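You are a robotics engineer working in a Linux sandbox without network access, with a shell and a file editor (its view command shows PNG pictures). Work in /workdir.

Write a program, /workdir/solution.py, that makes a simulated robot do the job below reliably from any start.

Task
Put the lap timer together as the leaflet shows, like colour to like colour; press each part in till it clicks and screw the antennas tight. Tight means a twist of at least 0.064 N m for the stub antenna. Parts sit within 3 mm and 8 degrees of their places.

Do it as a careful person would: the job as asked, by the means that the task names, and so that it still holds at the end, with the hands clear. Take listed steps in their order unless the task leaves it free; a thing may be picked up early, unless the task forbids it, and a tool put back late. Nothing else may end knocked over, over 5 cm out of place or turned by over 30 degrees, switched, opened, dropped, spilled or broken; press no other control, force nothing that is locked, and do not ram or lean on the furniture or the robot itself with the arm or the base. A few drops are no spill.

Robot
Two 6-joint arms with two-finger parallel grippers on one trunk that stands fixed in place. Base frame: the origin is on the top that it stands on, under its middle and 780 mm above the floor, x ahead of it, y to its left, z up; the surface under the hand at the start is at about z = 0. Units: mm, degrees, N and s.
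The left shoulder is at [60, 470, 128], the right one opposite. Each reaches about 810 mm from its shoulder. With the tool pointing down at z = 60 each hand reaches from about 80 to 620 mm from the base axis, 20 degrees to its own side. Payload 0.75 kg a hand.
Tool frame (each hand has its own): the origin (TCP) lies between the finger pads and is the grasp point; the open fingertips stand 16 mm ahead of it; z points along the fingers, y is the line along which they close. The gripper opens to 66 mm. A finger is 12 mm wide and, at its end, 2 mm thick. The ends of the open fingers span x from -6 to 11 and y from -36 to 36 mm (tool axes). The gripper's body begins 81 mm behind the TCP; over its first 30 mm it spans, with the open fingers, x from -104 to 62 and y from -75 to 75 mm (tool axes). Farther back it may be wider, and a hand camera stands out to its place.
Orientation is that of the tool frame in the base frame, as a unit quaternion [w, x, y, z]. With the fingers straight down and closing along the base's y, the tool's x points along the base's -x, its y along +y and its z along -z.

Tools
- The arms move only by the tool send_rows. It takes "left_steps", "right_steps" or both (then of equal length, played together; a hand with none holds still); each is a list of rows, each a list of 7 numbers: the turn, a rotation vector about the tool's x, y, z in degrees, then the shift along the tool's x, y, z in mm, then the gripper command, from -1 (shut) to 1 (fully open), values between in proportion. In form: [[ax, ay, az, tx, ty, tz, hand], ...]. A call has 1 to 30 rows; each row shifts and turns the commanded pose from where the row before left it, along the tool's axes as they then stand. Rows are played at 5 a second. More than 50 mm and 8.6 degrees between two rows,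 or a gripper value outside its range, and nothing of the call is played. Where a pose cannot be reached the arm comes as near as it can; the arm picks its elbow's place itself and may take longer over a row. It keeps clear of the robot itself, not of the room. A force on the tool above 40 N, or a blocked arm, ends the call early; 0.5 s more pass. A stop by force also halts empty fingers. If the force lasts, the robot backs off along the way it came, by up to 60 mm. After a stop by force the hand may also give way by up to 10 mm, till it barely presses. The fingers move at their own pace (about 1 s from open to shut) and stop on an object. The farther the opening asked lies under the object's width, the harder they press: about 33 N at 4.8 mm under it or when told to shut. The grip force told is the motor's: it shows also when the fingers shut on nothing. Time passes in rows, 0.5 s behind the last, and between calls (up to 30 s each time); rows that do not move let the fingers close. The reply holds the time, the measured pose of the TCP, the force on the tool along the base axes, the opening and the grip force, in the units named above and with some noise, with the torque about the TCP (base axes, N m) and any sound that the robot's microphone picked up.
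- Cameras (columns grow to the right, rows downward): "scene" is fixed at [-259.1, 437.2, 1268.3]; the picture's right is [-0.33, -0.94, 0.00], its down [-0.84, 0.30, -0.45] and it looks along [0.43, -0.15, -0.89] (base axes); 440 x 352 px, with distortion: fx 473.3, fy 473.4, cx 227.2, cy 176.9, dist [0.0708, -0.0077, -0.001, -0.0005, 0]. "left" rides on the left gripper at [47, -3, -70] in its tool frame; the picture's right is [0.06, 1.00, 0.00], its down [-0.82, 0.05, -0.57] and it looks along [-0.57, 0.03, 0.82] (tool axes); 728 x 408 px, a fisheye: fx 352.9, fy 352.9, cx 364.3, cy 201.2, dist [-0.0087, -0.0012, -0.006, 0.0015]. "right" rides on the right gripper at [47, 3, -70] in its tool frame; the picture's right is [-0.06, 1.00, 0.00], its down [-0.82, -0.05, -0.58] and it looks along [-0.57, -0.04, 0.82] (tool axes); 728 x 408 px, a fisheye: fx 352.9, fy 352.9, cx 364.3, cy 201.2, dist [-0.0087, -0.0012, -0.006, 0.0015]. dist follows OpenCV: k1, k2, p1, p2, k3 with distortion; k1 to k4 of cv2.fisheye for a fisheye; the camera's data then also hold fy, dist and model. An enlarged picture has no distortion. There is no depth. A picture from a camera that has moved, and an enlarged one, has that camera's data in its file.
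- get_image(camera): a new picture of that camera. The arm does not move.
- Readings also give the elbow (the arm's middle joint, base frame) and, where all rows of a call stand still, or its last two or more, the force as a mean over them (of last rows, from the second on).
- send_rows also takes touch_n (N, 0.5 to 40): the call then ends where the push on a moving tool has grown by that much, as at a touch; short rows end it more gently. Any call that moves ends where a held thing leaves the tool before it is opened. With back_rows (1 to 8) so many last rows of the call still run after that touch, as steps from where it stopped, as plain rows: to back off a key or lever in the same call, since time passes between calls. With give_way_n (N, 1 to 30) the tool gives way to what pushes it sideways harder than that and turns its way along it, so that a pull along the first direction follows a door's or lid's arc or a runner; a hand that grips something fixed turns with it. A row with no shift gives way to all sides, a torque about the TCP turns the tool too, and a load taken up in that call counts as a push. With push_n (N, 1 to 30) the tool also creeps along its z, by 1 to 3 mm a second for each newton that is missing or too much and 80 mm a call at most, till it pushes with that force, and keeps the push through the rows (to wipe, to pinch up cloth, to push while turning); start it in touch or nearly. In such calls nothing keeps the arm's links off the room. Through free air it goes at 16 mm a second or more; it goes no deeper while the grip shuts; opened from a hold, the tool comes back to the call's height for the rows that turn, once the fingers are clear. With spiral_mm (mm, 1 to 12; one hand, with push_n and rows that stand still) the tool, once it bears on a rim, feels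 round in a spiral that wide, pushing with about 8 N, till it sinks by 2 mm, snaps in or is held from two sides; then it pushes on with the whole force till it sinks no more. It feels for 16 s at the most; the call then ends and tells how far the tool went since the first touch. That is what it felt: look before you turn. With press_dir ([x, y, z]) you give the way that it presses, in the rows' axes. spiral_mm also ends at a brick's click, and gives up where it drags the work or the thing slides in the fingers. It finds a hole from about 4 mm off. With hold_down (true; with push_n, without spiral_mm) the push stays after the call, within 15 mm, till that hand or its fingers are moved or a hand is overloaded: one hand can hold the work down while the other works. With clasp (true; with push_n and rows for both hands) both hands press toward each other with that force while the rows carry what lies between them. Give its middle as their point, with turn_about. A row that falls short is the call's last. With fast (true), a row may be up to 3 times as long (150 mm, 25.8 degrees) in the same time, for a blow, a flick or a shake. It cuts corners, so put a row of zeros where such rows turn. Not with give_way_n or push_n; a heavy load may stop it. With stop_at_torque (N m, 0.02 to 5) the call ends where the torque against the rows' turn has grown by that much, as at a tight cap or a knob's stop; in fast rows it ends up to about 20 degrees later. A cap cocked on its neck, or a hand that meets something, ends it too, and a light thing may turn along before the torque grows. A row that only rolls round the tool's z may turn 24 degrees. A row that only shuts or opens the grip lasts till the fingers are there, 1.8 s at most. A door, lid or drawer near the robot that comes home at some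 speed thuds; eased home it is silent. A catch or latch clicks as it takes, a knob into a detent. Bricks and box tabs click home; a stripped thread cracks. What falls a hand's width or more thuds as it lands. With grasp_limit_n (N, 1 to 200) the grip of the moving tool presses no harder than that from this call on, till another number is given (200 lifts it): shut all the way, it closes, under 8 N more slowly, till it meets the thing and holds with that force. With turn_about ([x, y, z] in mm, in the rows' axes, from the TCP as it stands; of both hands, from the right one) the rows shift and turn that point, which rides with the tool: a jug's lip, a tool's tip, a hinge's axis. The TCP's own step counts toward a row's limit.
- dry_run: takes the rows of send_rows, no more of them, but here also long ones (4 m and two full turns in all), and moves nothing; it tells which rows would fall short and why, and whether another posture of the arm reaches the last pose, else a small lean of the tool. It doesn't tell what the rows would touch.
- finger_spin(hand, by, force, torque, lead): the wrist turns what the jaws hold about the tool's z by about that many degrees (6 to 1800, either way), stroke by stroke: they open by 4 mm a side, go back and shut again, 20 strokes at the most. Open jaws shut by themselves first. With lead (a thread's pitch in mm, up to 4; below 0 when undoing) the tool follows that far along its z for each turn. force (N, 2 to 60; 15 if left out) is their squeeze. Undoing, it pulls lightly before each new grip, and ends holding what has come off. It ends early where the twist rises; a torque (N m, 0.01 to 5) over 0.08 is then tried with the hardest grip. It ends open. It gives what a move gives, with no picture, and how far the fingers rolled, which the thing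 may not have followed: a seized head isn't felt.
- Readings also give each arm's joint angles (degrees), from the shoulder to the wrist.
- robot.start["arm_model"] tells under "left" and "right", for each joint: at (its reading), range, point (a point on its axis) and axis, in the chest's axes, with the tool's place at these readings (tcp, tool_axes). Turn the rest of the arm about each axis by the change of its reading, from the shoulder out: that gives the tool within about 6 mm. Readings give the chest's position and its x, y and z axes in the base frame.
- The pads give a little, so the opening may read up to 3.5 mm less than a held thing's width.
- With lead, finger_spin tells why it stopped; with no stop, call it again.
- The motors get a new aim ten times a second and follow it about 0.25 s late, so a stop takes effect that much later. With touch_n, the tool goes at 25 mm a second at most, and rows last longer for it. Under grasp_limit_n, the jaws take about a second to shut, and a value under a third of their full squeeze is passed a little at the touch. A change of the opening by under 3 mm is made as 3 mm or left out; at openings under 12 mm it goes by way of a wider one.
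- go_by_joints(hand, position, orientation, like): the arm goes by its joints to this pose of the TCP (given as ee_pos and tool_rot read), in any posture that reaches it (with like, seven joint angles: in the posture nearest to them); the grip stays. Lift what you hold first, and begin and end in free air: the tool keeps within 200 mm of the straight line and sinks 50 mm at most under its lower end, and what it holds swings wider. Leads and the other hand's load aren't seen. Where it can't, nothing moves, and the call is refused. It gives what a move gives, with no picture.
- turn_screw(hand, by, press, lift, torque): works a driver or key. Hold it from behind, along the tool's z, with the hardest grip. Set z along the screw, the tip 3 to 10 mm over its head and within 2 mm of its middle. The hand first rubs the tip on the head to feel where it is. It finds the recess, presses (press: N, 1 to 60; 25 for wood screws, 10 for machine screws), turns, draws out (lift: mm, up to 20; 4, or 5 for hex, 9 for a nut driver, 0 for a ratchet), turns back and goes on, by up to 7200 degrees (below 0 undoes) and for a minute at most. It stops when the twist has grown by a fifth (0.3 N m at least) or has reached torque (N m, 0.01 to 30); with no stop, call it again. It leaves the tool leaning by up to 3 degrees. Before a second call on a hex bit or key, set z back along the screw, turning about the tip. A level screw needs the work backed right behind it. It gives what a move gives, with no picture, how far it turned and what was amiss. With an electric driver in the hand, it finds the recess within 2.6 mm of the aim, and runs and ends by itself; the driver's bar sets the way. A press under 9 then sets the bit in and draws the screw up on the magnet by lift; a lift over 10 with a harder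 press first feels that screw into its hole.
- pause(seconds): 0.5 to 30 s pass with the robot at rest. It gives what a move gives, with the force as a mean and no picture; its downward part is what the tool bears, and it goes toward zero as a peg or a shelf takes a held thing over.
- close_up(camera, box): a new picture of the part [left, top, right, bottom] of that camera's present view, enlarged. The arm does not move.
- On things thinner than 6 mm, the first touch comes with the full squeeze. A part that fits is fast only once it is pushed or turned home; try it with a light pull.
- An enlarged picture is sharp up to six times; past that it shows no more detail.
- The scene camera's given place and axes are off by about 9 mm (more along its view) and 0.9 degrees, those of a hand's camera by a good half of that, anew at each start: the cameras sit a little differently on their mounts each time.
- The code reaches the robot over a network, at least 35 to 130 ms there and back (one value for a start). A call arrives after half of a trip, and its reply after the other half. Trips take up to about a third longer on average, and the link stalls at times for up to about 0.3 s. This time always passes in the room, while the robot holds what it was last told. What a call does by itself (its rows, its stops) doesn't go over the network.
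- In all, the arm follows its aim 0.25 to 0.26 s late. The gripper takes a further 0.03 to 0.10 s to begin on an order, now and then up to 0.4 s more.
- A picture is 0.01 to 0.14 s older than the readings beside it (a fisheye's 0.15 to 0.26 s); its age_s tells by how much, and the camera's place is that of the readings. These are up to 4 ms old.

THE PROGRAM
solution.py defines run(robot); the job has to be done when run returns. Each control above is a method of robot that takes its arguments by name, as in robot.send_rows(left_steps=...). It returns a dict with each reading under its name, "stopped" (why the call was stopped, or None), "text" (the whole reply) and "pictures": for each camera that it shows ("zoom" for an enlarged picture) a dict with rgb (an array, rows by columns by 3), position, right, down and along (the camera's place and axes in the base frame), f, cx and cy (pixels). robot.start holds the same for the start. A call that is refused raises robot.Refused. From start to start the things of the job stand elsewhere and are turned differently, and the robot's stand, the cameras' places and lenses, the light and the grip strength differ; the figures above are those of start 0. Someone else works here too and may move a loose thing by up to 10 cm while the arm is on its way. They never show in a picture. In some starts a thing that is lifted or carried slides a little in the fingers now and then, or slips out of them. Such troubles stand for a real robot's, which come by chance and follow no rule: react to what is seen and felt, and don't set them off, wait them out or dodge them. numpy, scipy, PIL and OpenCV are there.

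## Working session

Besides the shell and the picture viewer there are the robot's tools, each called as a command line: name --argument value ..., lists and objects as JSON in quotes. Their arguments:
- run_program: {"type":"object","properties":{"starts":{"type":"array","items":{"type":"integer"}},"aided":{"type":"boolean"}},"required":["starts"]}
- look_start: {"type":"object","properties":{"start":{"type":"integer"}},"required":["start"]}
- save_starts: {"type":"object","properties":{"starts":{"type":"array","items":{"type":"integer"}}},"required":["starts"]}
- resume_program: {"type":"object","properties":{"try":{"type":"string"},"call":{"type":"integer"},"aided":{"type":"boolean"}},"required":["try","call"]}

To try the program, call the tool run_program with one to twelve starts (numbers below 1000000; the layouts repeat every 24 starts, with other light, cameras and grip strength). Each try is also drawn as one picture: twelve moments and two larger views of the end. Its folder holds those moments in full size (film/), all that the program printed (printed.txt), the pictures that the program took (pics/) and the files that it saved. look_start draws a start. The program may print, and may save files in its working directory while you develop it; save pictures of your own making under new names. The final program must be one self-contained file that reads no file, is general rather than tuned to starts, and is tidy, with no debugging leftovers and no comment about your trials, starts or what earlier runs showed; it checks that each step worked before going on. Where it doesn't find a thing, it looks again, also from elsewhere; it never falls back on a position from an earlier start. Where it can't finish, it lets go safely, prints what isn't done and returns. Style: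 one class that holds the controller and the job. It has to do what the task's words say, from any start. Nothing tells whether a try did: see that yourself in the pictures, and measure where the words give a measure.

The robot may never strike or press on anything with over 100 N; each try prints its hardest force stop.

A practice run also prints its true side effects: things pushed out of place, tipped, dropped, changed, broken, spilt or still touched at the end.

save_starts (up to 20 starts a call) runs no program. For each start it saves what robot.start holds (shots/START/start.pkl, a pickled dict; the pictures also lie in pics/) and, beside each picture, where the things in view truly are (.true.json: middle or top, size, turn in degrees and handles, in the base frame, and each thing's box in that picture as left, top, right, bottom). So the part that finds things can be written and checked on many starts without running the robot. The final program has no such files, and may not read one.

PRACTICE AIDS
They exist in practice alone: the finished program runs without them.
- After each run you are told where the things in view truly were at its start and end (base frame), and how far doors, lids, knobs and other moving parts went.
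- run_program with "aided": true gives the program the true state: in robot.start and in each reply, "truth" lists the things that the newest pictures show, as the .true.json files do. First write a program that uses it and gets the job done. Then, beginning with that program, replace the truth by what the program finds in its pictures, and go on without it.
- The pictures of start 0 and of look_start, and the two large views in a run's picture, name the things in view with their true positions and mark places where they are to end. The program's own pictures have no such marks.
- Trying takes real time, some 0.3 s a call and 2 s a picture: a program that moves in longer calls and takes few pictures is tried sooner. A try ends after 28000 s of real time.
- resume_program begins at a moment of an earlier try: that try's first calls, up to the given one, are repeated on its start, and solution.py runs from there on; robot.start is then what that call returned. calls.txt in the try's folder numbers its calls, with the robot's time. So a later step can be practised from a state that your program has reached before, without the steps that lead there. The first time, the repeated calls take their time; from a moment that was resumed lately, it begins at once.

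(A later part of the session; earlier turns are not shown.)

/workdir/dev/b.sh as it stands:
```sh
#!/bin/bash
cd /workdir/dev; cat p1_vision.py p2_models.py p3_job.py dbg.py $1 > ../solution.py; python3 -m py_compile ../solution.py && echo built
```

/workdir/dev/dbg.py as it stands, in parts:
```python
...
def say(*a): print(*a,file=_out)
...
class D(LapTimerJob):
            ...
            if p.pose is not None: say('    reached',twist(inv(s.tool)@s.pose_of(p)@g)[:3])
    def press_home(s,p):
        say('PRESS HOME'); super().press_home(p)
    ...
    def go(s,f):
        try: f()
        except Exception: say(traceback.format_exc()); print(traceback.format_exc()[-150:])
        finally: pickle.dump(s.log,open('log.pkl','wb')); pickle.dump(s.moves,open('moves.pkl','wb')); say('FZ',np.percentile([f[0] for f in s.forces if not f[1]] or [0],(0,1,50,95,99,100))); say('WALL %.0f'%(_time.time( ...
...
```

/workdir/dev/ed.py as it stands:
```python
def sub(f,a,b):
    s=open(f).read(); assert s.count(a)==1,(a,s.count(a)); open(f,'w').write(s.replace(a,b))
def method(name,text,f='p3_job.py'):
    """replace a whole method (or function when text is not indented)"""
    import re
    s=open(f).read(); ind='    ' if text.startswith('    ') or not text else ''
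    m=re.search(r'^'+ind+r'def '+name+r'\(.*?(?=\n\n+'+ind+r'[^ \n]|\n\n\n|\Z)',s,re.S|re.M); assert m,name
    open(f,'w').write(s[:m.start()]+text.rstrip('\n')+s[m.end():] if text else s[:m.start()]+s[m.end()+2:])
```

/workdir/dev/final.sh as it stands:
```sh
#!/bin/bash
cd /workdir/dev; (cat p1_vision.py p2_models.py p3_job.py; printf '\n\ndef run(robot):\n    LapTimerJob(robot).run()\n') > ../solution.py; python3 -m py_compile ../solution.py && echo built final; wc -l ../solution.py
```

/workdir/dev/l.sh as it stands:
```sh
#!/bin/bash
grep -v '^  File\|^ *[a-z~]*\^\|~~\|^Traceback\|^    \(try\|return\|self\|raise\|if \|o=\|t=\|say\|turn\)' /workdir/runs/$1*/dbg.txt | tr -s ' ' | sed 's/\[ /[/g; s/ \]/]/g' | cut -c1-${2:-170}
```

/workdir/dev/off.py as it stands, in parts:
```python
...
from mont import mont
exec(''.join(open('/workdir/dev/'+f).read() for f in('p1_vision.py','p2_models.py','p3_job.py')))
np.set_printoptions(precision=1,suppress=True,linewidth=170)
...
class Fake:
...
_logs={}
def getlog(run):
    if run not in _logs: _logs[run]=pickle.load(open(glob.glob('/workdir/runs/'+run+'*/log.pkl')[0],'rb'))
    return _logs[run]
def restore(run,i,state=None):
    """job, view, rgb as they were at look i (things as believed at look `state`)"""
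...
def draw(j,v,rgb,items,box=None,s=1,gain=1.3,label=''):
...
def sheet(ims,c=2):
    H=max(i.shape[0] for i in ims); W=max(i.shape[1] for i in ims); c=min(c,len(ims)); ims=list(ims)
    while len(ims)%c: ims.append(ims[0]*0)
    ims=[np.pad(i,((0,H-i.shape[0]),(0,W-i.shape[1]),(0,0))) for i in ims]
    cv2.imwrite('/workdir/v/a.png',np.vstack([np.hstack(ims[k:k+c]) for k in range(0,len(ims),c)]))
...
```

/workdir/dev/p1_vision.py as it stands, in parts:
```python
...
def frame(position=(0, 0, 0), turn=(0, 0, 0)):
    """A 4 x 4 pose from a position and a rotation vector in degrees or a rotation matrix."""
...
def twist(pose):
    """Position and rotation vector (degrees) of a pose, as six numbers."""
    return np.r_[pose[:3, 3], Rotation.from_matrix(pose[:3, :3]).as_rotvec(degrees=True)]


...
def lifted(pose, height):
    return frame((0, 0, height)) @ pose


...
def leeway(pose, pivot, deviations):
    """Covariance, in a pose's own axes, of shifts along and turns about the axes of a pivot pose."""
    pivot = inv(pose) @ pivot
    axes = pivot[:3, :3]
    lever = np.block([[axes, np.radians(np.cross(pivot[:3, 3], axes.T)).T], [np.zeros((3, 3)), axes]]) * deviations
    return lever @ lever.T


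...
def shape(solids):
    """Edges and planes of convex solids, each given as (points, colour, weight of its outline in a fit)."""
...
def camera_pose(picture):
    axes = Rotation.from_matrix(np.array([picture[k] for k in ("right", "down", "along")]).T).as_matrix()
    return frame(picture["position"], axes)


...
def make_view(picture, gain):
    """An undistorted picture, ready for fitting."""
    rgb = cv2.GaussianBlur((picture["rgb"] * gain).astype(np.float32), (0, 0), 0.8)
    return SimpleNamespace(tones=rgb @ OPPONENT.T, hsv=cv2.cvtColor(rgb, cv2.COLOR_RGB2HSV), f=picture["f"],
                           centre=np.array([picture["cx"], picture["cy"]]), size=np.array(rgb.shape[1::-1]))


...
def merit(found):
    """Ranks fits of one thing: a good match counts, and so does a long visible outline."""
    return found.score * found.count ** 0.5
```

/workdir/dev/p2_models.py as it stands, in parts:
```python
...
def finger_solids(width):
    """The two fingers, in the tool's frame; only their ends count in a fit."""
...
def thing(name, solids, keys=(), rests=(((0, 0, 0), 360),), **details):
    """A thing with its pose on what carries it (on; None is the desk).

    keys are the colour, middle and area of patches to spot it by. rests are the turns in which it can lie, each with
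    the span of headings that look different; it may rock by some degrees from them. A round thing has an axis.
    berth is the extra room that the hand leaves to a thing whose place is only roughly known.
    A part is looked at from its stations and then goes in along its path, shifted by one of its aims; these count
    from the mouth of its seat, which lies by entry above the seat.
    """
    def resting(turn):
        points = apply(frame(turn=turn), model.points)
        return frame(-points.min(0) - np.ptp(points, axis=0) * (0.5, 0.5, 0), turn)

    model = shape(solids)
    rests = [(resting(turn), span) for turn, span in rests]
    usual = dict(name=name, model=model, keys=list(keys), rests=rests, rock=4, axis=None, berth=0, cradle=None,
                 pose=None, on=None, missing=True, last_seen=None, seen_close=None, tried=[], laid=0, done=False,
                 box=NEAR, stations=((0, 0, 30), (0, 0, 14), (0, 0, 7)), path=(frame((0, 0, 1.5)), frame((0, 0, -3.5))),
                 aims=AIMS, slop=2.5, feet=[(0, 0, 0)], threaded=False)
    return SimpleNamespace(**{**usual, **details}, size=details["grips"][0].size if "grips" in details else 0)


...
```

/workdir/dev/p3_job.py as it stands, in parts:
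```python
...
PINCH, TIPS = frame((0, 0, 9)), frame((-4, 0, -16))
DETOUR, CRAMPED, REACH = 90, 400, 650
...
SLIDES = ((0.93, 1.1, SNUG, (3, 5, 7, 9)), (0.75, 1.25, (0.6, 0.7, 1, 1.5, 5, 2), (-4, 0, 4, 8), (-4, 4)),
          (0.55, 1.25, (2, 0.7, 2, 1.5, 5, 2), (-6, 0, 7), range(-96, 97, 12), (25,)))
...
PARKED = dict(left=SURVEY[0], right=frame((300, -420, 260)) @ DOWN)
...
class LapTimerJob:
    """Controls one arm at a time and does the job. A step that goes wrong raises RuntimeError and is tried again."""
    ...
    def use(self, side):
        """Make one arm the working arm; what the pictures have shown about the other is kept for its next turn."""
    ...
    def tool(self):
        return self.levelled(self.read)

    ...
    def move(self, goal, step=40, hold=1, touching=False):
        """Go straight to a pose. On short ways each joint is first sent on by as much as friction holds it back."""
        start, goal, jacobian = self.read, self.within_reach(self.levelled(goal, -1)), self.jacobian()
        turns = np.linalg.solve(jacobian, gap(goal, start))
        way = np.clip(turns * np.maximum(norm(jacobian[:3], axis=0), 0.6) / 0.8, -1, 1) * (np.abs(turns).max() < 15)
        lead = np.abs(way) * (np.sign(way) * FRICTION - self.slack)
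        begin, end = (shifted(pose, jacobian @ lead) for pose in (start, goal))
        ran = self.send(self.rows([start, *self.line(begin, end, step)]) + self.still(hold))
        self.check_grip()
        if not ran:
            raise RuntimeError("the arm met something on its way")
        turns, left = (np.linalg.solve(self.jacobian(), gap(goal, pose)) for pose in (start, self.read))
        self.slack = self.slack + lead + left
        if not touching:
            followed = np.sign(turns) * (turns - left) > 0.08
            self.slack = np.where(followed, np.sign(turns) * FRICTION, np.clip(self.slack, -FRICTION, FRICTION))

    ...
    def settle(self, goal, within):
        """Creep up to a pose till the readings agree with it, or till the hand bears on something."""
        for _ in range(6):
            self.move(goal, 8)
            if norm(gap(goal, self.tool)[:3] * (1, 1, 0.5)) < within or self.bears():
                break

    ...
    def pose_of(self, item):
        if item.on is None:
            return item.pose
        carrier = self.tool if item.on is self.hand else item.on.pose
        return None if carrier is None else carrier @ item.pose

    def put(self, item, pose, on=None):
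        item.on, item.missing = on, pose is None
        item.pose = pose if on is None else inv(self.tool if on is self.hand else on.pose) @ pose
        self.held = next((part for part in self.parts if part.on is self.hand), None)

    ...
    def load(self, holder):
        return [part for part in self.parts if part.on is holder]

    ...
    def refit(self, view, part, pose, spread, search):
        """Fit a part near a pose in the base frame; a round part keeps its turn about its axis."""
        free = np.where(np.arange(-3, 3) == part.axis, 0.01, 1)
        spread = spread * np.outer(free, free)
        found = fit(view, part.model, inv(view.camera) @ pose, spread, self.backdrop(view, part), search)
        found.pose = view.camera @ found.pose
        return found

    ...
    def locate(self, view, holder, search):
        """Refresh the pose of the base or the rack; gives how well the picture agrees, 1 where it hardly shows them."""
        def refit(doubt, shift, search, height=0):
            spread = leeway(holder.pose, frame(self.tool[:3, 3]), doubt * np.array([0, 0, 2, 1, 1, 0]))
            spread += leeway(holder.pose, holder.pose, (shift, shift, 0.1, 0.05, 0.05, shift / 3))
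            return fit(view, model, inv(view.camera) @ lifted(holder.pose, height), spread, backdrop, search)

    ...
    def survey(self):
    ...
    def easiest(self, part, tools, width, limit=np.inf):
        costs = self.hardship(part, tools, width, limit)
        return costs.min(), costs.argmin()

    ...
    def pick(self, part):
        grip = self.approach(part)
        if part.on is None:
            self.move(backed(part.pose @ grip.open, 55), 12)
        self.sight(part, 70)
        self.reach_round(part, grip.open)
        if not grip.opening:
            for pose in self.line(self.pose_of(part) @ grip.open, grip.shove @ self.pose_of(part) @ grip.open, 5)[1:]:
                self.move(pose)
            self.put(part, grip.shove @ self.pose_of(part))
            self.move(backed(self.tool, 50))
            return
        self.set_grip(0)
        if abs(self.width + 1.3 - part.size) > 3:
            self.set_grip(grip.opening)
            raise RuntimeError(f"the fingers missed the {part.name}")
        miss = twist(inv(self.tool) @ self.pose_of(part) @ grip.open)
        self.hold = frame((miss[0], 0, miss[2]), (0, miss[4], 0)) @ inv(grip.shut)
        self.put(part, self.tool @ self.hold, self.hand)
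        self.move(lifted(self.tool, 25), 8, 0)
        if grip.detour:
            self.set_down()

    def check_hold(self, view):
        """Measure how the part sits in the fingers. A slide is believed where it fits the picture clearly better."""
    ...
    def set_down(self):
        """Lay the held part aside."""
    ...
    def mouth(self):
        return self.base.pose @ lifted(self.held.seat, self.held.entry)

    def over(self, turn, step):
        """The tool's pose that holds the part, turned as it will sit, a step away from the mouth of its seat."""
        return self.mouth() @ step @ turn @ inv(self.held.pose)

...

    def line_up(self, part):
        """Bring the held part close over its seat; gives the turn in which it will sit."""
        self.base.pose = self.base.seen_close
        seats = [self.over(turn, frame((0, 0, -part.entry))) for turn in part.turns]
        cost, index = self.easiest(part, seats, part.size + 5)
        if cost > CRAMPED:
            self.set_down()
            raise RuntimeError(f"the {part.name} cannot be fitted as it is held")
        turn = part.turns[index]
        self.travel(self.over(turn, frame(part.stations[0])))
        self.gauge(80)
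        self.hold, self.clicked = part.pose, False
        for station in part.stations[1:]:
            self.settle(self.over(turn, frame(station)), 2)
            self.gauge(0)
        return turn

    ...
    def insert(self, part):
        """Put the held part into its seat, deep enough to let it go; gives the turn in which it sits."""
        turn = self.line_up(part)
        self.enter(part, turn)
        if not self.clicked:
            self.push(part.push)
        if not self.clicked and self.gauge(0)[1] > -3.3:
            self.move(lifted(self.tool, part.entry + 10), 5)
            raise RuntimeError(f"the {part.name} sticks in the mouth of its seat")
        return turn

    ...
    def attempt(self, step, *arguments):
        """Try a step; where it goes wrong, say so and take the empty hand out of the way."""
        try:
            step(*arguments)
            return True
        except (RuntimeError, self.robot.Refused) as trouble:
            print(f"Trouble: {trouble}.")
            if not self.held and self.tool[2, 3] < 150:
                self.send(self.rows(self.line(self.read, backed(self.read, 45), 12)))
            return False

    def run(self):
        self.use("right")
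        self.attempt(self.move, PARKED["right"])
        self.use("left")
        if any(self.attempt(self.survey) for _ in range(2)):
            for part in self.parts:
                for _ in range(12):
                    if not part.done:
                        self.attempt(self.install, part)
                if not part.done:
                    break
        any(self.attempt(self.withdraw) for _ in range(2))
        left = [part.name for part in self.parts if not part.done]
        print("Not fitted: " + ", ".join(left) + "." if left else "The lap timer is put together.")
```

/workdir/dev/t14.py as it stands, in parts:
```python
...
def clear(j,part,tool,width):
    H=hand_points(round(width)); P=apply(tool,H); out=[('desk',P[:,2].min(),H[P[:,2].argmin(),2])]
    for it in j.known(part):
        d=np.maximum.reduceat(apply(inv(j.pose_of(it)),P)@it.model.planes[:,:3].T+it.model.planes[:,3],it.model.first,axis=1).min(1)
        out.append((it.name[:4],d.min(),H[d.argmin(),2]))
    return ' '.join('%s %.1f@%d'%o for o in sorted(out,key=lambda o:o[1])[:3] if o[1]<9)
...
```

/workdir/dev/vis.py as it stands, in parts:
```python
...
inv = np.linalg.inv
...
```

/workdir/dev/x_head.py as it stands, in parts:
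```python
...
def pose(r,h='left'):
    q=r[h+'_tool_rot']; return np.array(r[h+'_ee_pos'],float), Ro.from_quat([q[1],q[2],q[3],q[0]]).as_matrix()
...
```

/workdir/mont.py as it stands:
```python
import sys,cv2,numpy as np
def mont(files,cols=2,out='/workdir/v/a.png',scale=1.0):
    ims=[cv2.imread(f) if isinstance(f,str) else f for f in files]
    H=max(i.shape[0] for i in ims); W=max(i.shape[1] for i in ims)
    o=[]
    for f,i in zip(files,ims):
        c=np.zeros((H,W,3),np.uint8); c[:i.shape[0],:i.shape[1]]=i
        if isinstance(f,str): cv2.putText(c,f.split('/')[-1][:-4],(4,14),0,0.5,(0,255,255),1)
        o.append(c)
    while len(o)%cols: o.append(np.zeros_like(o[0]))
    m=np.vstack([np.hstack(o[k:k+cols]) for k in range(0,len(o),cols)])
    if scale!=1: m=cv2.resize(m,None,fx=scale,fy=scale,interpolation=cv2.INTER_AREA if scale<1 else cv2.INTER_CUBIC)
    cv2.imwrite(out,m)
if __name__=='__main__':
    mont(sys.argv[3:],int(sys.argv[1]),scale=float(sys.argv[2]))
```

View /workdir/runs/063_start164/film.png

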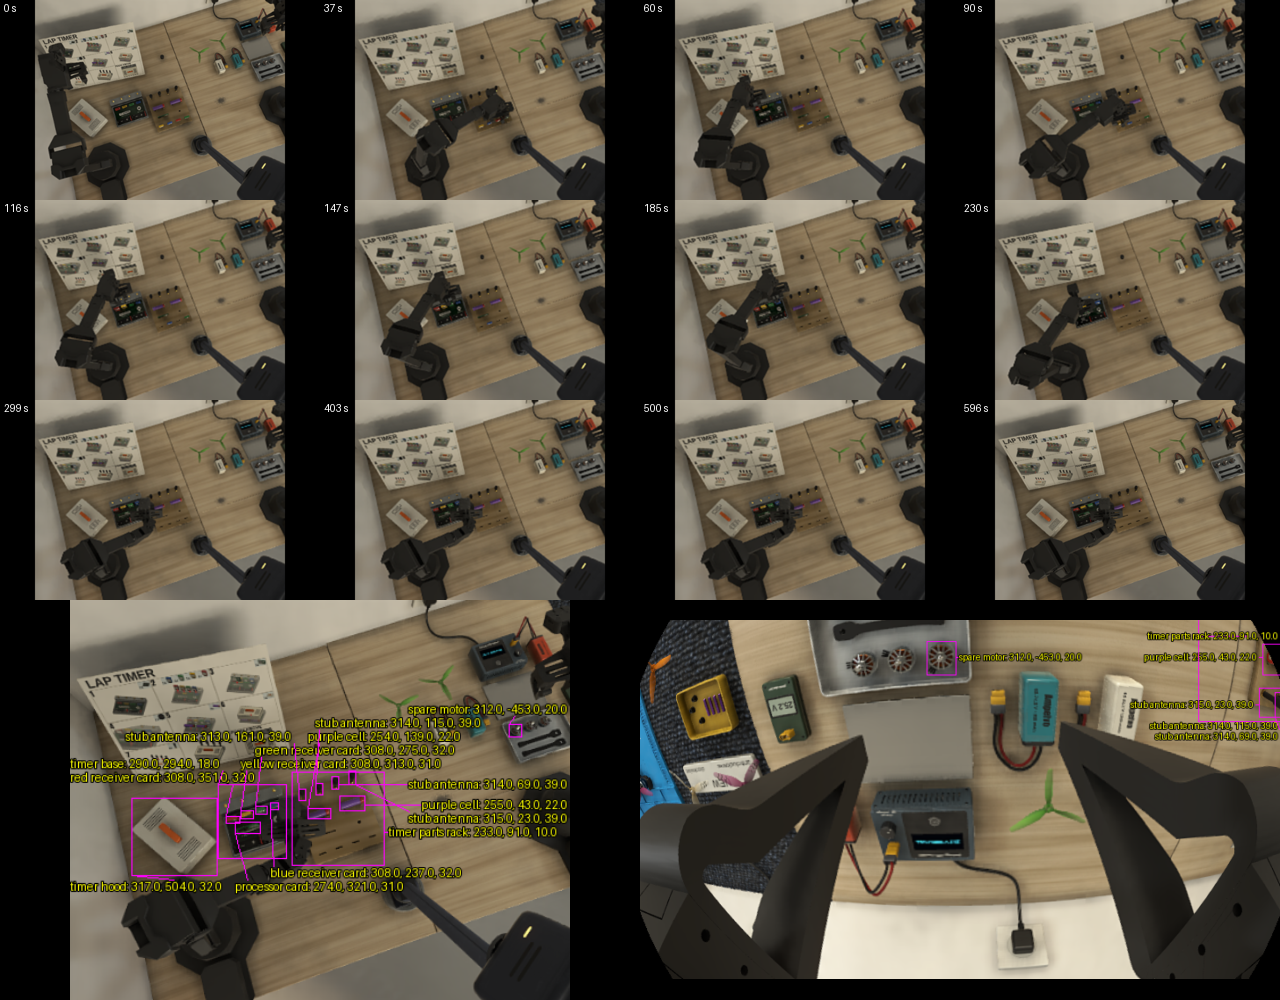

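```bash
cd /workdir/runs/063_start164; sed -n '172,215p' calls.txt | awk '{printf "%s %s %s; ",$1,$2,substr($4,1,1)}'; echo; python3 - <<'EOF'
import json,glob,cv2,numpy as np
for f in sorted(glob.glob('pics/*zoom.json'))[-22:]:
    d=json.load(open(f)); print(f[5:8],cv2.imread(f[:-4]+'png').shape[:2],d['position'],d['along'],d['right'],d['f'])
EOF
tail -3 calls.txt; wc -l calls.txt
```

```text
172 241.2 c; 173 250.1 s; 174 253.1 s; 175 254.7 s; 176 254.9 c; 177 255.1 c; 178 257.6 s; 179 258.8 s; 180 260.2 s; 181 261.9 s; 182 262.0 c; 183 263.9 s; 184 264.1 c; 185 265.6 s; 186 266.8 s; 187 268.0 s; 188 268.1 c; 189 269.9 s; 190 271.5 s; 191 273.3 s; 192 275.7 s; 193 277.4 s; 194 277.5 c; 195 283.3 s; 196 284.4 s; 197 285.4 s; 198 286.4 s; 199 287.5 s; 200 288.5 s; 201 288.6 c; 202 294.0 s; 203 295.0 s; 204 296.1 s; 205 297.1 s; 206 298.1 s; 207 299.2 s; 208 299.3 c; 209 301.0 s; 210 302.1 s; 211 303.1 s; 212 304.1 s; 213 305.1 s; 214 306.2 s; 215 306.3 c; 
190 (728, 728) [226.5, 315.6, 133.8] [0.6245, 0.026, -0.7806] [-0.0394, 0.9992, 0.0018] 525.6
195 (728, 728) [226.8, 314.6, 125.3] [0.6232, 0.0257, -0.7816] [-0.0424, 0.9991, -0.0009] 525.6
201 (728, 728) [225.1, 315.3, 167.9] [0.6159, 0.0335, -0.7871] [-0.0425, 0.9991, 0.0092] 525.6
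206 (728, 728) [439.2, 59.9, 140.4] [0.7531, -0.2845, -0.5932] [0.3554, 0.9347, 0.0031] 253.5
207 (728, 728) [439.1, 59.9, 140.4] [0.7532, -0.2845, -0.5931] [0.3554, 0.9347, 0.003] 525.6
212 (728, 728) [428.7, 39.9, 130.6] [0.8662, -0.1225, -0.4846] [0.1217, 0.992, -0.0334] 525.6
215 (728, 728) [439.9, 36.2, 93.7] [0.861, -0.122, -0.4939] [0.1229, 0.992, -0.0309] 525.6
219 (728, 728) [448.1, 34.9, 71.3] [0.8594, -0.1251, -0.4958] [0.1276, 0.9914, -0.0291] 525.6
225 (728, 728) [200.5, 179.3, 127.3] [0.8468, -0.2005, -0.4928] [0.2152, 0.9762, -0.0274] 525.6
233 (728, 728) [189.1, 204.1, 82.3] [0.9712, -0.2341, -0.0427] [0.2321, 0.9715, -0.0482] 525.6
241 (728, 728) [188.7, 205.0, 81.7] [0.9712, -0.2343, -0.0429] [0.2324, 0.9716, -0.0446] 525.6
248 (728, 728) [188.6, 205.2, 81.4] [0.9711, -0.2345, -0.043] [0.2327, 0.9716, -0.0431] 525.6
258 (728, 728) [188.8, 205.2, 80.6] [0.971, -0.2349, -0.0432] [0.2333, 0.9715, -0.0411] 525.6
268 (728, 728) [188.7, 205.2, 80.3] [0.9709, -0.2353, -0.0432] [0.2337, 0.9715, -0.0402] 525.6
278 (728, 728) [188.7, 205.2, 80.2] [0.9709, -0.2355, -0.0432] [0.234, 0.9714, -0.0398] 525.6
288 (728, 728) [188.7, 205.2, 80.1] [0.9708, -0.2356, -0.0433] [0.2341, 0.9714, -0.0396] 525.6
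298 (728, 728) [188.6, 205.2, 80.1] [0.9708, -0.2356, -0.0433] [0.2341, 0.9714, -0.0395] 525.6
307 (728, 728) [188.6, 205.2, 80.1] [0.9708, -0.2356, -0.0433] [0.2341, 0.9714, -0.0395] 525.6
317 (728, 728) [188.4, 205.5, 80.0] [0.9708, -0.2357, -0.0434] [0.2341, 0.9714, -0.0393] 525.6
327 (728, 728) [188.4, 205.5, 80.0] [0.9708, -0.2356, -0.0434] [0.2341, 0.9714, -0.0394] 525.6
337 (728, 728) [188.4, 205.5, 80.0] [0.9709, -0.2356, -0.0434] [0.234, 0.9714, -0.0394] 525.6
347 (728, 728) [188.4, 205.5, 80.0] [0.9709, -0.2355, -0.0434] [0.234, 0.9714, -0.0395] 525.6
303 493.9 s send_rows
304 499.7 s send_rows
305 499.8 s close_up
305 calls.txt
```

```bash
cd /workdir/runs/063_start164; python3 - <<'EOF'
import cv2,numpy as np
ims=[cv2.convertScaleAbs(cv2.resize(cv2.imread('pics/%s_zoom.png'%n),(520,520),interpolation=cv2.INTER_AREA),alpha=1.7) for n in (215,219,225,233)]
cv2.imwrite('/workdir/v/a.png',np.vstack([np.hstack(ims[:2]),np.hstack(ims[2:])]))
EOF
```

```text
(no output)
```

View /workdir/v/a.png

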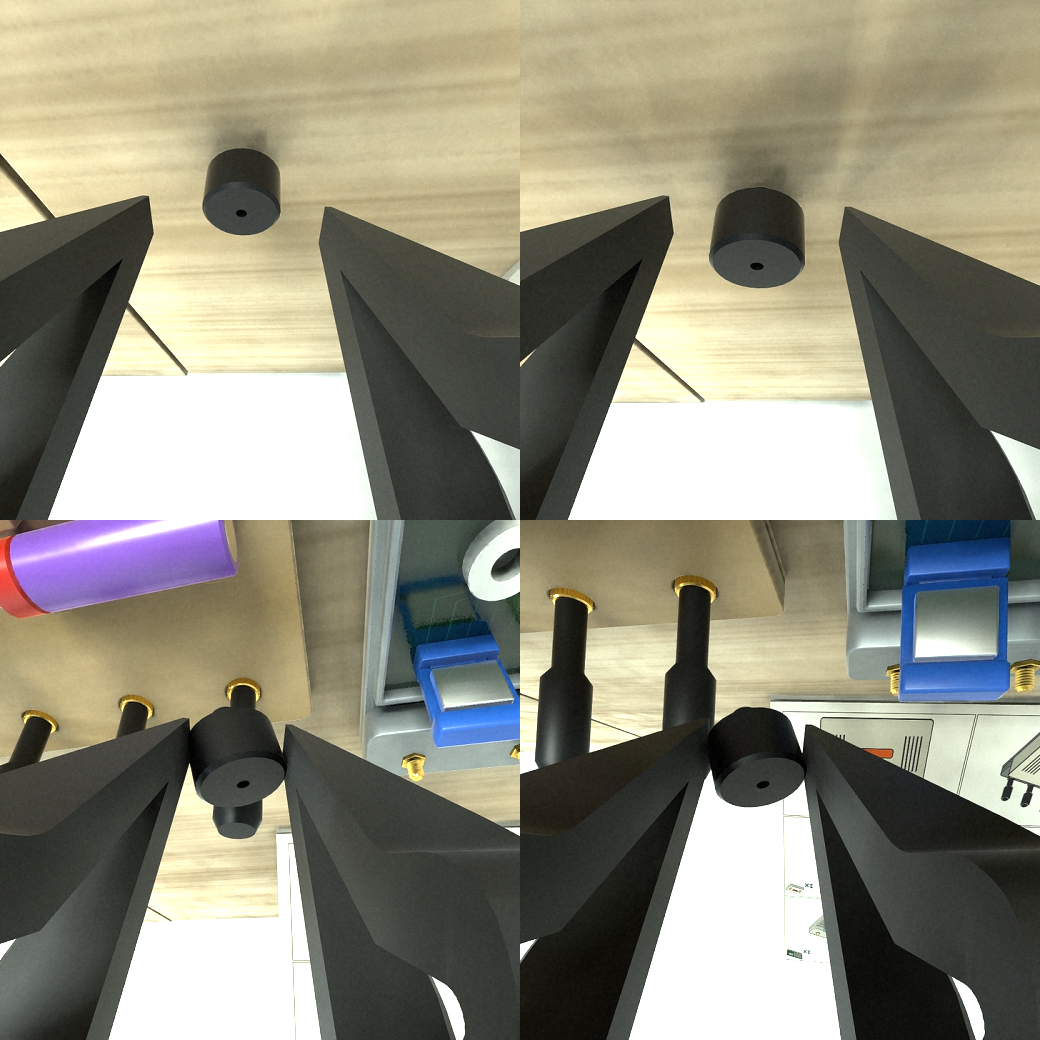

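```bash
cd /workdir/dev; python3 - <<'EOF'
import pickle,glob,numpy as np
S=np.array([np.abs(m['slack']) for f in glob.glob('/workdir/runs/061*/moves.pkl') for m in pickle.load(open(f,'rb'))]); print(len(S),np.percentile(S,(99,99.9,100),axis=0).round(2))
EOF
cat > e.py <<'EOF'
from ed import *
c='p3_job.py'
sub(c,'''        self.slack = self.slack + lead + left
''','''        self.slack = np.clip(self.slack + lead + left, -2, 2)
''')
sub(c,'''    def line_up(self, part):
        """Bring the held part close over its seat; gives the turn in which it will sit."""
        self.base.pose = self.base.seen_close
        seats = [self.over(turn, frame((0, 0, -part.entry))) for turn in part.turns]
        cost, index = self.easiest(part, seats, part.size + 5)
        if cost > CRAMPED:
            self.set_down()
            raise RuntimeError(f"the {part.name} cannot be fitted as it is held")
        turn = part.turns[index]
''','''    def choose_turn(self, part, turns):
        """The turn in which the held part goes in most easily; where none will do, it is laid aside for a new grip."""
        seats = [self.over(turn, frame((0, 0, -part.entry))) for turn in turns]
        cost, index = self.easiest(part, seats, part.size + 5)
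        if cost > CRAMPED:
            self.move(lifted(self.tool, 20), 8)
            self.set_down()
            raise RuntimeError(f"the {part.name} cannot be fitted as it is held")
        return turns[index]

    def line_up(self, part):
        """Bring the held part close over its seat; gives the turn in which it will sit."""
        self.base.pose = self.base.seen_close
        turn = self.choose_turn(part, part.turns)
''')
sub(c,'''            self.settle(self.over(turn, frame(station)), 2)
''','''            self.settle(self.over(self.choose_turn(part, [turn]), frame(station)), 2)
''')
sub(c,'''            self.move(lifted(self.tool, 20), 8)
            self.set_down()
''','''            self.set_down()
''')
sub(c,'''            print(f"Trouble: {trouble}.")
''','''            print(f"Trouble: {trouble}.")
            self.slack[:] = 0
''')
sub('dbg.py','''    def press_home(s,p):''','''    def choose_turn(s,p,turns):
        say('    turn cost %.0f'%s.easiest(p,[s.over(t,frame((0,0,-p.entry))) for t in turns],p.size+5)[0]); return super().choose_turn(p,turns)
    def press_home(s,p):''')
EOF
python3 e.py; cat > x9.py <<'EOF'
def run(robot):
    j=D(robot)
    def f():
        j.use("right"); j.attempt(j.move,PARKED["right"]); j.use("left"); j.survey()
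        for part in j.parts[3:4]+j.parts[5:6]:
            for _ in range(5):
                if not part.done: j.attempt(j.install,part)
    j.go(f)
EOF
./b.sh x9.py
cat > t69.py <<'EOF'
from off import *
import os
R={}
for d in sorted(glob.glob('/workdir/runs/061_*')+glob.glob('/workdir/runs/059_*')):
    run=os.path.basename(d); log=getlog(run); last=None
    for i,l in enumerate(log[:-1]):
        k=[n for n,t in enumerate(l['things']) if t[2]=='hand']
        if not k or log[i+1]['things'][k[0]][2]!='hand': continue
        if last==(k[0],i-1) or last==(k[0],i-2): continue
        last=(k[0],i)
        j=LapTimerJob(Fake(0,[])); n=log[i+1]; j.read,j.lean,j.rise=n['read'],n['lean'],n['rise']
        for it,(nm,p,on) in zip([j.base,j.rack,*j.parts,*j.room],n['things']): j.put(it,p,dict(hand=j.hand,base=j.base,rack=j.rack).get(on) if p is not None else None)
        p=j.held
        if norm((j.pose_of(p)-j.base.pose@p.seat)[:2,3])>12: continue
        m=j.mouth(); turn=min(p.turns,key=lambda t:norm(twist(inv(m@t)@j.pose_of(p))[3:]))
        R.setdefault(p.name.split()[-1],[]).append(j.easiest(p,[j.over(turn,frame((0,0,-p.entry)))],p.size+5)[0])
    _=__import__('off')._logs.clear()
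for k,v in R.items(): print(k,len(v),np.sort(v)[-6:])
EOF
time python3 t69.py
```

```text
4298 [[0.23 0.77 0.6  0.28 0.46 0.34]
 [1.18 1.07 0.83 0.84 0.86 0.86]
 [2.09 1.28 0.88 1.12 1.28 1.31]]
built
card 145 [10.1 10.2 10.6 11.4 14.4 14.6]
processor 27 [0.5 0.5 0.5 0.6 0.6 0.6]
beeper 47 [21.5 21.5 21.7 21.7 22.7 23.9]
cell 51 [ 18.3  27.7  36.   49.8  93.  114.8]
hood 53 [1.6 2.1 2.2 3.  4.3 5.4]
antenna 180 [4.2 4.3 4.3 4.3 4.3 4.3]
real	1m35.548s
user	1m32.915s
sys	0m0.938s
```

run_program --starts '[164,188]'

```text
start 164: the program ran to its end; ended at 152 s after 92 calls; force stops 0; side effects: none; picture: runs/064_start164/film.png
truly, at the start (base frame, mm): red receiver card middle [154.0, 67.0, 24.0], turned -89.0 degrees; yellow receiver card middle [153.0, 159.0, 24.0], turned -89.0 degrees; green receiver card middle [155.0, 21.0, 24.0], turned -89.0 degrees; blue receiver card middle [154.0, 113.0, 24.0], turned -89.0 degrees; processor card middle [199.0, 132.0, 24.0], turned -89.0 degrees; round beeper middle [526.0, 30.0, 11.0], turned 121.0 degrees; purple cell middle [253.0, 139.0, 22.0], turned -89.0 degrees; purple cell middle [255.0, 43.0, 22.0], turned -89.0 degrees; timer hood middle [317.0, 504.0, 32.0], turned -148.0 degrees; stub antenna middle [313.0, 161.0, 39.0], turned -89.0 degrees; stub antenna middle [314.0, 115.0, 39.0], turned -89.0 degrees; stub antenna middle [314.0, 69.0, 39.0], turned -89.0 degrees; stub antenna middle [315.0, 23.0, 39.0], turned -89.0 degrees; charger start key middle [501.0, -473.0, 42.0], slid to -0.0 (shut 0.0, open 2.0); charger mode dial middle [509.0, -534.0, 49.0], turned to 0.0 degrees (shut 0.0, open 270.0); charging tile middle [409.0, -498.0, 3.0], turned -90.0 degrees
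truly, at the end (base frame, mm): red receiver card middle [154.0, 67.0, 24.0], turned -89.0 degrees; yellow receiver card middle [153.0, 159.0, 24.0], turned -89.0 degrees; green receiver card middle [155.0, 21.0, 24.0], turned -89.0 degrees; blue receiver card middle [314.0, 233.0, 31.0], turned -90.0 degrees; processor card middle [199.0, 133.0, 24.0], turned -89.0 degrees; round beeper middle [283.0, 239.0, 23.0], turned 123.0 degrees; purple cell middle [254.0, 139.0, 22.0], turned -89.0 degrees; purple cell middle [255.0, 43.0, 22.0], turned -89.0 degrees; timer hood middle [317.0, 504.0, 32.0], turned -148.0 degrees; stub antenna middle [313.0, 161.0, 39.0], turned -89.0 degrees; stub antenna middle [314.0, 115.0, 39.0], turned -89.0 degrees; stub antenna middle [314.0, 69.0, 39.0], turned -89.0 degrees; stub antenna middle [315.0, 23.0, 39.0], turned -89.0 degrees; timer base middle [297.0, 290.0, 18.0], turned -90.0 degrees; timer parts rack middle [233.0, 91.0, 10.0], turned -89.0 degrees; spare motor middle [312.0, -453.0, 20.0], turned -35.0 degrees
truly, parts that move: charger start key slides from 0 (shut) to 2 (open) mm: -0 at the start, -0 to -0 on the way, -0 at the end; charger mode dial turns from 0 (shut) to 270 (open) degrees: 0 at the start, 0 to 0 on the way, 0 at the end

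start 188: the program ran to its end; ended at 157 s after 95 calls; force stops 0; side effects: none; picture: runs/064_start188/film.png
truly, at the start (base frame, mm): red receiver card middle [154.0, 67.0, 24.0], turned -89.0 degrees; yellow receiver card middle [153.0, 159.0, 24.0], turned -89.0 degrees; green receiver card middle [155.0, 21.0, 24.0], turned -89.0 degrees; blue receiver card middle [154.0, 113.0, 24.0], turned -89.0 degrees; processor card middle [199.0, 132.0, 24.0], turned -89.0 degrees; round beeper middle [526.0, 30.0, 11.0], turned 121.0 degrees; purple cell middle [254.0, 139.0, 22.0], turned -89.0 degrees; purple cell middle [255.0, 43.0, 22.0], turned -89.0 degrees; timer hood middle [317.0, 504.0, 32.0], turned -148.0 degrees; stub antenna middle [313.0, 161.0, 39.0], turned -89.0 degrees; stub antenna middle [314.0, 115.0, 39.0], turned -89.0 degrees; stub antenna middle [314.0, 69.0, 39.0], turned -89.0 degrees; stub antenna middle [315.0, 23.0, 39.0], turned -89.0 degrees; timer parts rack middle [233.0, 91.0, 10.0], turned -89.0 degrees; flight battery middle [367.0, -250.0, 19.0], turned -90.0 degrees; anticlockwise spare propeller middle [482.0, -191.0, 4.0], turned -90.0 degrees
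truly, at the end (base frame, mm): red receiver card middle [154.0, 67.0, 24.0], turned -89.0 degrees; yellow receiver card middle [153.0, 159.0, 24.0], turned -89.0 degrees; green receiver card middle [155.0, 21.0, 24.0], turned -89.0 degrees; blue receiver card middle [313.0, 234.0, 32.0], turned -90.0 degrees; processor card middle [199.0, 132.0, 24.0], turned -89.0 degrees; round beeper middle [281.0, 240.0, 23.0], turned 114.0 degrees; purple cell middle [254.0, 139.0, 22.0], turned -89.0 degrees; purple cell middle [255.0, 43.0, 22.0], turned -89.0 degrees; timer hood middle [317.0, 504.0, 32.0], turned -148.0 degrees; stub antenna middle [313.0, 161.0, 39.0], turned -89.0 degrees; stub antenna middle [314.0, 115.0, 39.0], turned -89.0 degrees; stub antenna middle [314.0, 69.0, 39.0], turned -89.0 degrees; stub antenna middle [315.0, 23.0, 39.0], turned -89.0 degrees; timer base middle [296.0, 291.0, 18.0], turned -91.0 degrees; timer parts rack middle [233.0, 91.0, 10.0], turned -89.0 degrees; spare motor middle [311.0, -453.0, 20.0], turned -35.0 degrees
```

```bash
cd /workdir/dev; for r in 064_start164 064_start188; do ./l.sh $r 170 | awk '/===== beeper/{f=1} f' | grep 'held\|turn cost\|grip \|TROUBLE\|reached' | head -14; done; cat > t70.py <<'EOF'
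from off import *
# the failed try's pictures, with the state of the replay
log=getlog('064_start164'); i=[k for k,l in enumerate(log) if l['things'][7][2]=='hand'][0]
j,v0,rgb0=restore('064_start164',i); hold0=j.hold; ims=[]
read0=j.read; told0=camera_pose(log[i]['pic'])
for n in (225,233):
    d=json.load(open('/workdir/runs/063_start164/pics/%d_zoom.json'%n)); rgb=np.ascontiguousarray(cv2.imread('/workdir/runs/063_start164/pics/%d_zoom.png'%n)[...,::-1])
    j.read=camera_pose(d)@inv(told0)@read0; v=make_view(dict(d,rgb=rgb),j.gain); v.camera,v.fingers=j.tool@j.mount,shape(finger_solids(j.width))
    print('base',j.locate(v,j.base,80)); p=j.held
    for sw in range(-36,37,12):
        hold=PINCH@frame(turn=(0,sw,0))@inv(PINCH)@hold0
        for dev in (SLIDES[1][2],(2,1,2,8,5,8)):
            f=j.refit(v,p,j.tool@hold,leeway(hold,PINCH,dev),0); print('  ',n,sw,'%.2f %d m%.1f'%(f.score,f.count,merit(f)),twist(inv(PINCH)@inv(j.tool)@f.pose@inv(hold0)@PINCH),end='')
        print()
    j.check_hold(v); print('->',twist(inv(PINCH)@p.pose@inv(hold0)@PINCH)); ims.append(draw(j,v,rgb,[p],(200,180,300,300),2,2))
sheet(ims)
EOF
python3 t70.py
```

```text
 grip cost 710 DETOUR tool [522.6 22.1 22.7 9. -21.9 -36.9] open 31 9.3s
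 grip cost 69 tool [519.7 24.6 28.1 -3.2 -23.9 -15.2] open 42 0.3s
 reached [-0.4 0.3 0.9]
 grip #65 t 116.7 tool [518.2 25. 25.3 -3.5 -23.8 -15.2] F [2.15, -2.28, 2.99] T [0.13, 0.17, 0.06] w 20.7 elb 268.2
 held 0.93 0.93/1 [-5.7 0.1 -23.3 3.3 23.8 14.8] miss [1.1 -77. 43.] h 43.0
 held 0.96 0.96/1 [-5.7 0.1 -23.2 3.2 23.7 14.8] miss [1.7 0.2 27.6] h 27.6
 held 0.76 0.76/5 [-5.6 0.3 -23.1 3.4 23.9 14.7] miss [0.8 0.4 14.6] h 14.6
 held 0.94 0.94/1 [-5.6 0.2 -23.1 3.3 23.8 14.8] miss [-0.5 0.5 6.6] h 6.6
 held 0.90 0.90/5 [-5.5 0.2 -22.9 3.3 23.8 14.8] miss [1.1 -0. 0.9] h 0.9
 held 0.76 0.76/5 [-5.6 0.1 -22.7 3.2 23.7 14.8] miss [-1.1 0.7 -3.3] h -3.3
 grip cost 197 DETOUR tool [517.3 27.9 21.9 -3.2 -29.9 -11.8] open 31 6.8s
 grip cost 68 tool [518.3 22.3 28.3 -2.2 -23.9 -10.2] open 42 0.4s
 reached [1.2 0.2 0.3]
 grip #62 t 111.1 tool [521.5 23.5 28.3 -2.3 -24.2 -10.1] F [-1.86, 2.13, 1.67] T [0.13, 0.13, 0.09] w 20.5 elb 263.0
 held 0.73 0.91/13 SLID[0.6 -0. -0.4 0.4 2.5 -0.2] [-10.4 -0.1 -23.8 3.1 26.7 14.8] miss [3.7 -75.6 42.7] h 42.7
 held 0.81 0.81/5 [-10.2 -0.1 -23.7 3. 26.1 14.8] miss [1.7 1.8 26.2] h 26.2
 held 0.73 0.74/13 [-10.3 -0.2 -23.7 2.9 26.5 14.9] miss [0.1 1.2 13.6] h 13.6
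 held 0.83 0.83/5 [-10.1 -0. -23.8 3.1 26.2 14.8] miss [1.1 0.5 7.9] h 7.9
 held 0.77 0.77/5 [-10.3 -0.2 -23.6 3. 26.2 14.9] miss [-0.4 -0.1 -0.7] h -0.7
 held 0.74 0.80/13 [-10.6 -0.2 -23.6 3. 26.5 14.9] miss [-0.8 0.3 -3.7] h -3.7
 held 0.43 0.71/13 SLID[0.5 -0. -1.2 -0.2 0.9 0.1] [-11.2 -0.1 -22.4 3.4 27.6 14.8] miss [-0.7 0.6 -4.8] h -4.8
base 0.7169443005415622
   225 -36 0.32 138 m3.8 [ -0.1   1.7   0.3   0.7 -34.9  -0.1]   225 -36 0.35 138 m4.1 [ -0.4   1.5   0.7   3.1 -34.1  -0.3]
   225 -24 0.13 122 m1.4 [  0.2   0.1   0.2  -0.3 -22.7   0.1]   225 -24 0.34 122 m3.8 [  0.    1.1   1.6   6.  -23.6  -1.3]
   225 -12 0.36 111 m3.8 [ 1.3 -0.1  2.2  0.  -9.7 -0. ]   225 -12 0.59 116 m6.4 [  1.5  -0.    2.7  12.5 -10.4  -4. ]
   225 0 0.27 108 m2.8 [ 0.9 -0.7  1.7 -0.3  2.   0.1]   225 0 0.59 114 m6.4 [ 1.3 -0.3  2.3 10.2 -1.  -4.5]
   225 12 0.16 108 m1.6 [ 0.1  0.2  0.3  0.  13.6 -0. ]   225 12 0.25 111 m2.6 [ 1.5 -0.6  0.5 -2.3  7.5  1.3]
   225 24 0.11 106 m1.2 [ 0.1  0.2  0.2  0.1 22.4 -0.1]   225 24 0.11 109 m1.1 [ 0.6  0.2 -0.   2.2 22.2 -1.6]
   225 36 0.06 99 m0.6 [ 0.1  0.1  0.   0.1 36.4 -0.1]   225 36 0.30 108 m3.1 [ 0.4  0.7  1.1  5.4 37.3 -4.9]
-> [ 0.8  0.1  1.  -0.1 96.9  0.2]
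base 0.5681161788368305
   233 -36 0.28 158 m3.5 [ -0.1   1.6   0.1   0.8 -35.   -0.1]   233 -36 0.29 160 m3.7 [ -0.4   1.6   0.5   2.1 -34.9  -0.2]
   233 -24 0.25 154 m3.1 [  0.4   1.5   0.9   0.6 -24.9  -0.1]   233 -24 0.46 148 m5.7 [  2.1   1.3  -0.1   4.9 -13.3  -1. ]
   233 -12 0.41 145 m4.9 [ 1.6  0.1  1.8  0.1 -9.8 -0. ]   233 -12 0.62 150 m7.6 [ 1.7 -0.4  2.   7.1 -5.6 -2.3]
   233 0 0.25 149 m3.1 [ 0.5  0.3  1.4 -0.2  4.5  0.1]   233 0 0.51 148 m6.1 [ 1.5 -0.3  1.6  5.8 -1.1 -2.6]
   233 12 0.24 155 m3.0 [ 0.1  0.1  0.7 -0.1 11.2  0.1]   233 12 0.36 151 m4.4 [-0.1  1.   1.7  7.8 11.3 -4.5]
   233 24 0.24 163 m3.1 [-0.3  0.1 -0.4  0.3 19.4 -0.2]   233 24 0.25 165 m3.2 [-0.5  0.1 -0.2  5.  20.7 -3.6]
   233 36 0.22 171 m2.8 [-0.5 -0.1 -0.8  0.2 38.5 -0.1]   233 36 0.33 170 m4.3 [-1.4  1.   0.4  6.  36.6 -5.4]
-> [  2.2  -0.1  -2.2   0.  115.7  -0.3]
```

View /workdir/v/a.png

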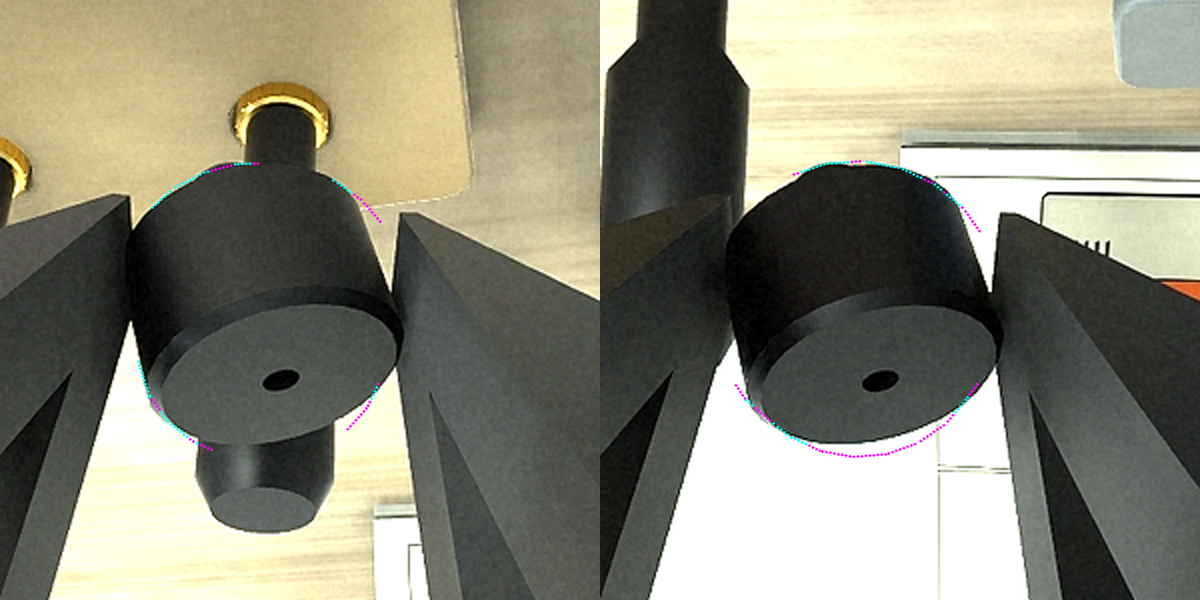

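```bash
cd /workdir/dev; cat > e.py <<'EOF'
from ed import *
b,c='p2_models.py','p3_job.py'
sub(b,'''                 pose=None, on=None, missing=True, last_seen=None, seen_close=None, tried=[], laid=0, done=False,
''','''                 pose=None, on=None, missing=True, last_seen=None, seen_close=None,
                 tried=[], laid=0, offered=0, done=False,
''')
sub(c,'''        self.put(part, self.tool @ self.hold, self.hand)
        self.move(lifted(self.tool, 25), 8, 0)
''','''        self.put(part, self.tool @ self.hold, self.hand)
        part.offered = 0
        self.move(lifted(self.tool, 25), 8, 0)
''')
sub(c,'''        """Put the held part into its seat, deep enough to let it go; gives the turn in which it sits."""
''','''        """Put the held part into its seat, deep enough to let it go; gives the turn in which it sits.

        After a few misses it is laid aside for a new grip; later so for a part that cannot stand on the desk.
        """
        part.offered += 1
        if part.offered > (3 if part.cradle is None else 6):
            self.set_down()
            raise RuntimeError(f"the {part.name} needs a new grip")
''')
sub(c,"for _ in range(12):\n                    if not part.done","for _ in range(15):\n                    if not part.done")
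EOF
python3 e.py; sed -i 's/later so for a part that cannot stand on the desk/a part from the rack, which then lies flat, gets more tries/' p3_job.py; ./final.sh; awk 'length>121{print FNR": "$0}' ../solution.py; grep -n 'def insert' -A22 ../solution.py; diff old/p3_063.py p3_job.py | grep -c '^[<>]'; python3 - <<'EOF'
import sys; sys.path.insert(0,'/workdir/dev')
from off import *
j,v,rgb=restore('064_start164',[k for k,l in enumerate(getlog('064_start164')) if l['things'][7][2]=='hand'][0])
p=j.held; t=j.choose_turn(p,p.turns); print(twist(t),twist(j.choose_turn(p,[t])),p.offered)
EOF
cp p1_vision.py old/p1_065.py; cp p2_models.py old/p2_065.py; cp p3_job.py old/p3_065.py
```

```text
built final
1632 ../solution.py
1479:    def insert(self, part):
1480-        """Put the held part into its seat, deep enough to let it go; gives the turn in which it sits.
1481-
1482-        After a few misses it is laid aside for a new grip; a part from the rack, which then lies flat, gets more tries.
1483-        """
1484-        part.offered += 1
1485-        if part.offered > (3 if part.cradle is None else 6):
1486-            self.set_down()
1487-            raise RuntimeError(f"the {part.name} needs a new grip")
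1488-        turn = self.line_up(part)
1489-        self.enter(part, turn)
1490-        if not self.clicked:
1491-            self.push(part.push)
1492-        if not self.clicked and self.gauge(0)[1] > -3.3:
1493-            self.move(lifted(self.tool, part.entry + 10), 5)
1494-            raise RuntimeError(f"the {part.name} sticks in the mouth of its seat")
1495-        return turn
1496-
1497-    def press_in(self, part):
1498-        turn = self.insert(part)
1499-        self.put(part, self.base.pose @ part.seat @ turn if self.clicked else self.pose_of(part), self.base)
1500-        part.done = self.clicked
1501-        self.let_go(part)
31
[0. 0. 0. 0. 0. 0.] [0. 0. 0. 0. 0. 0.] 0
```

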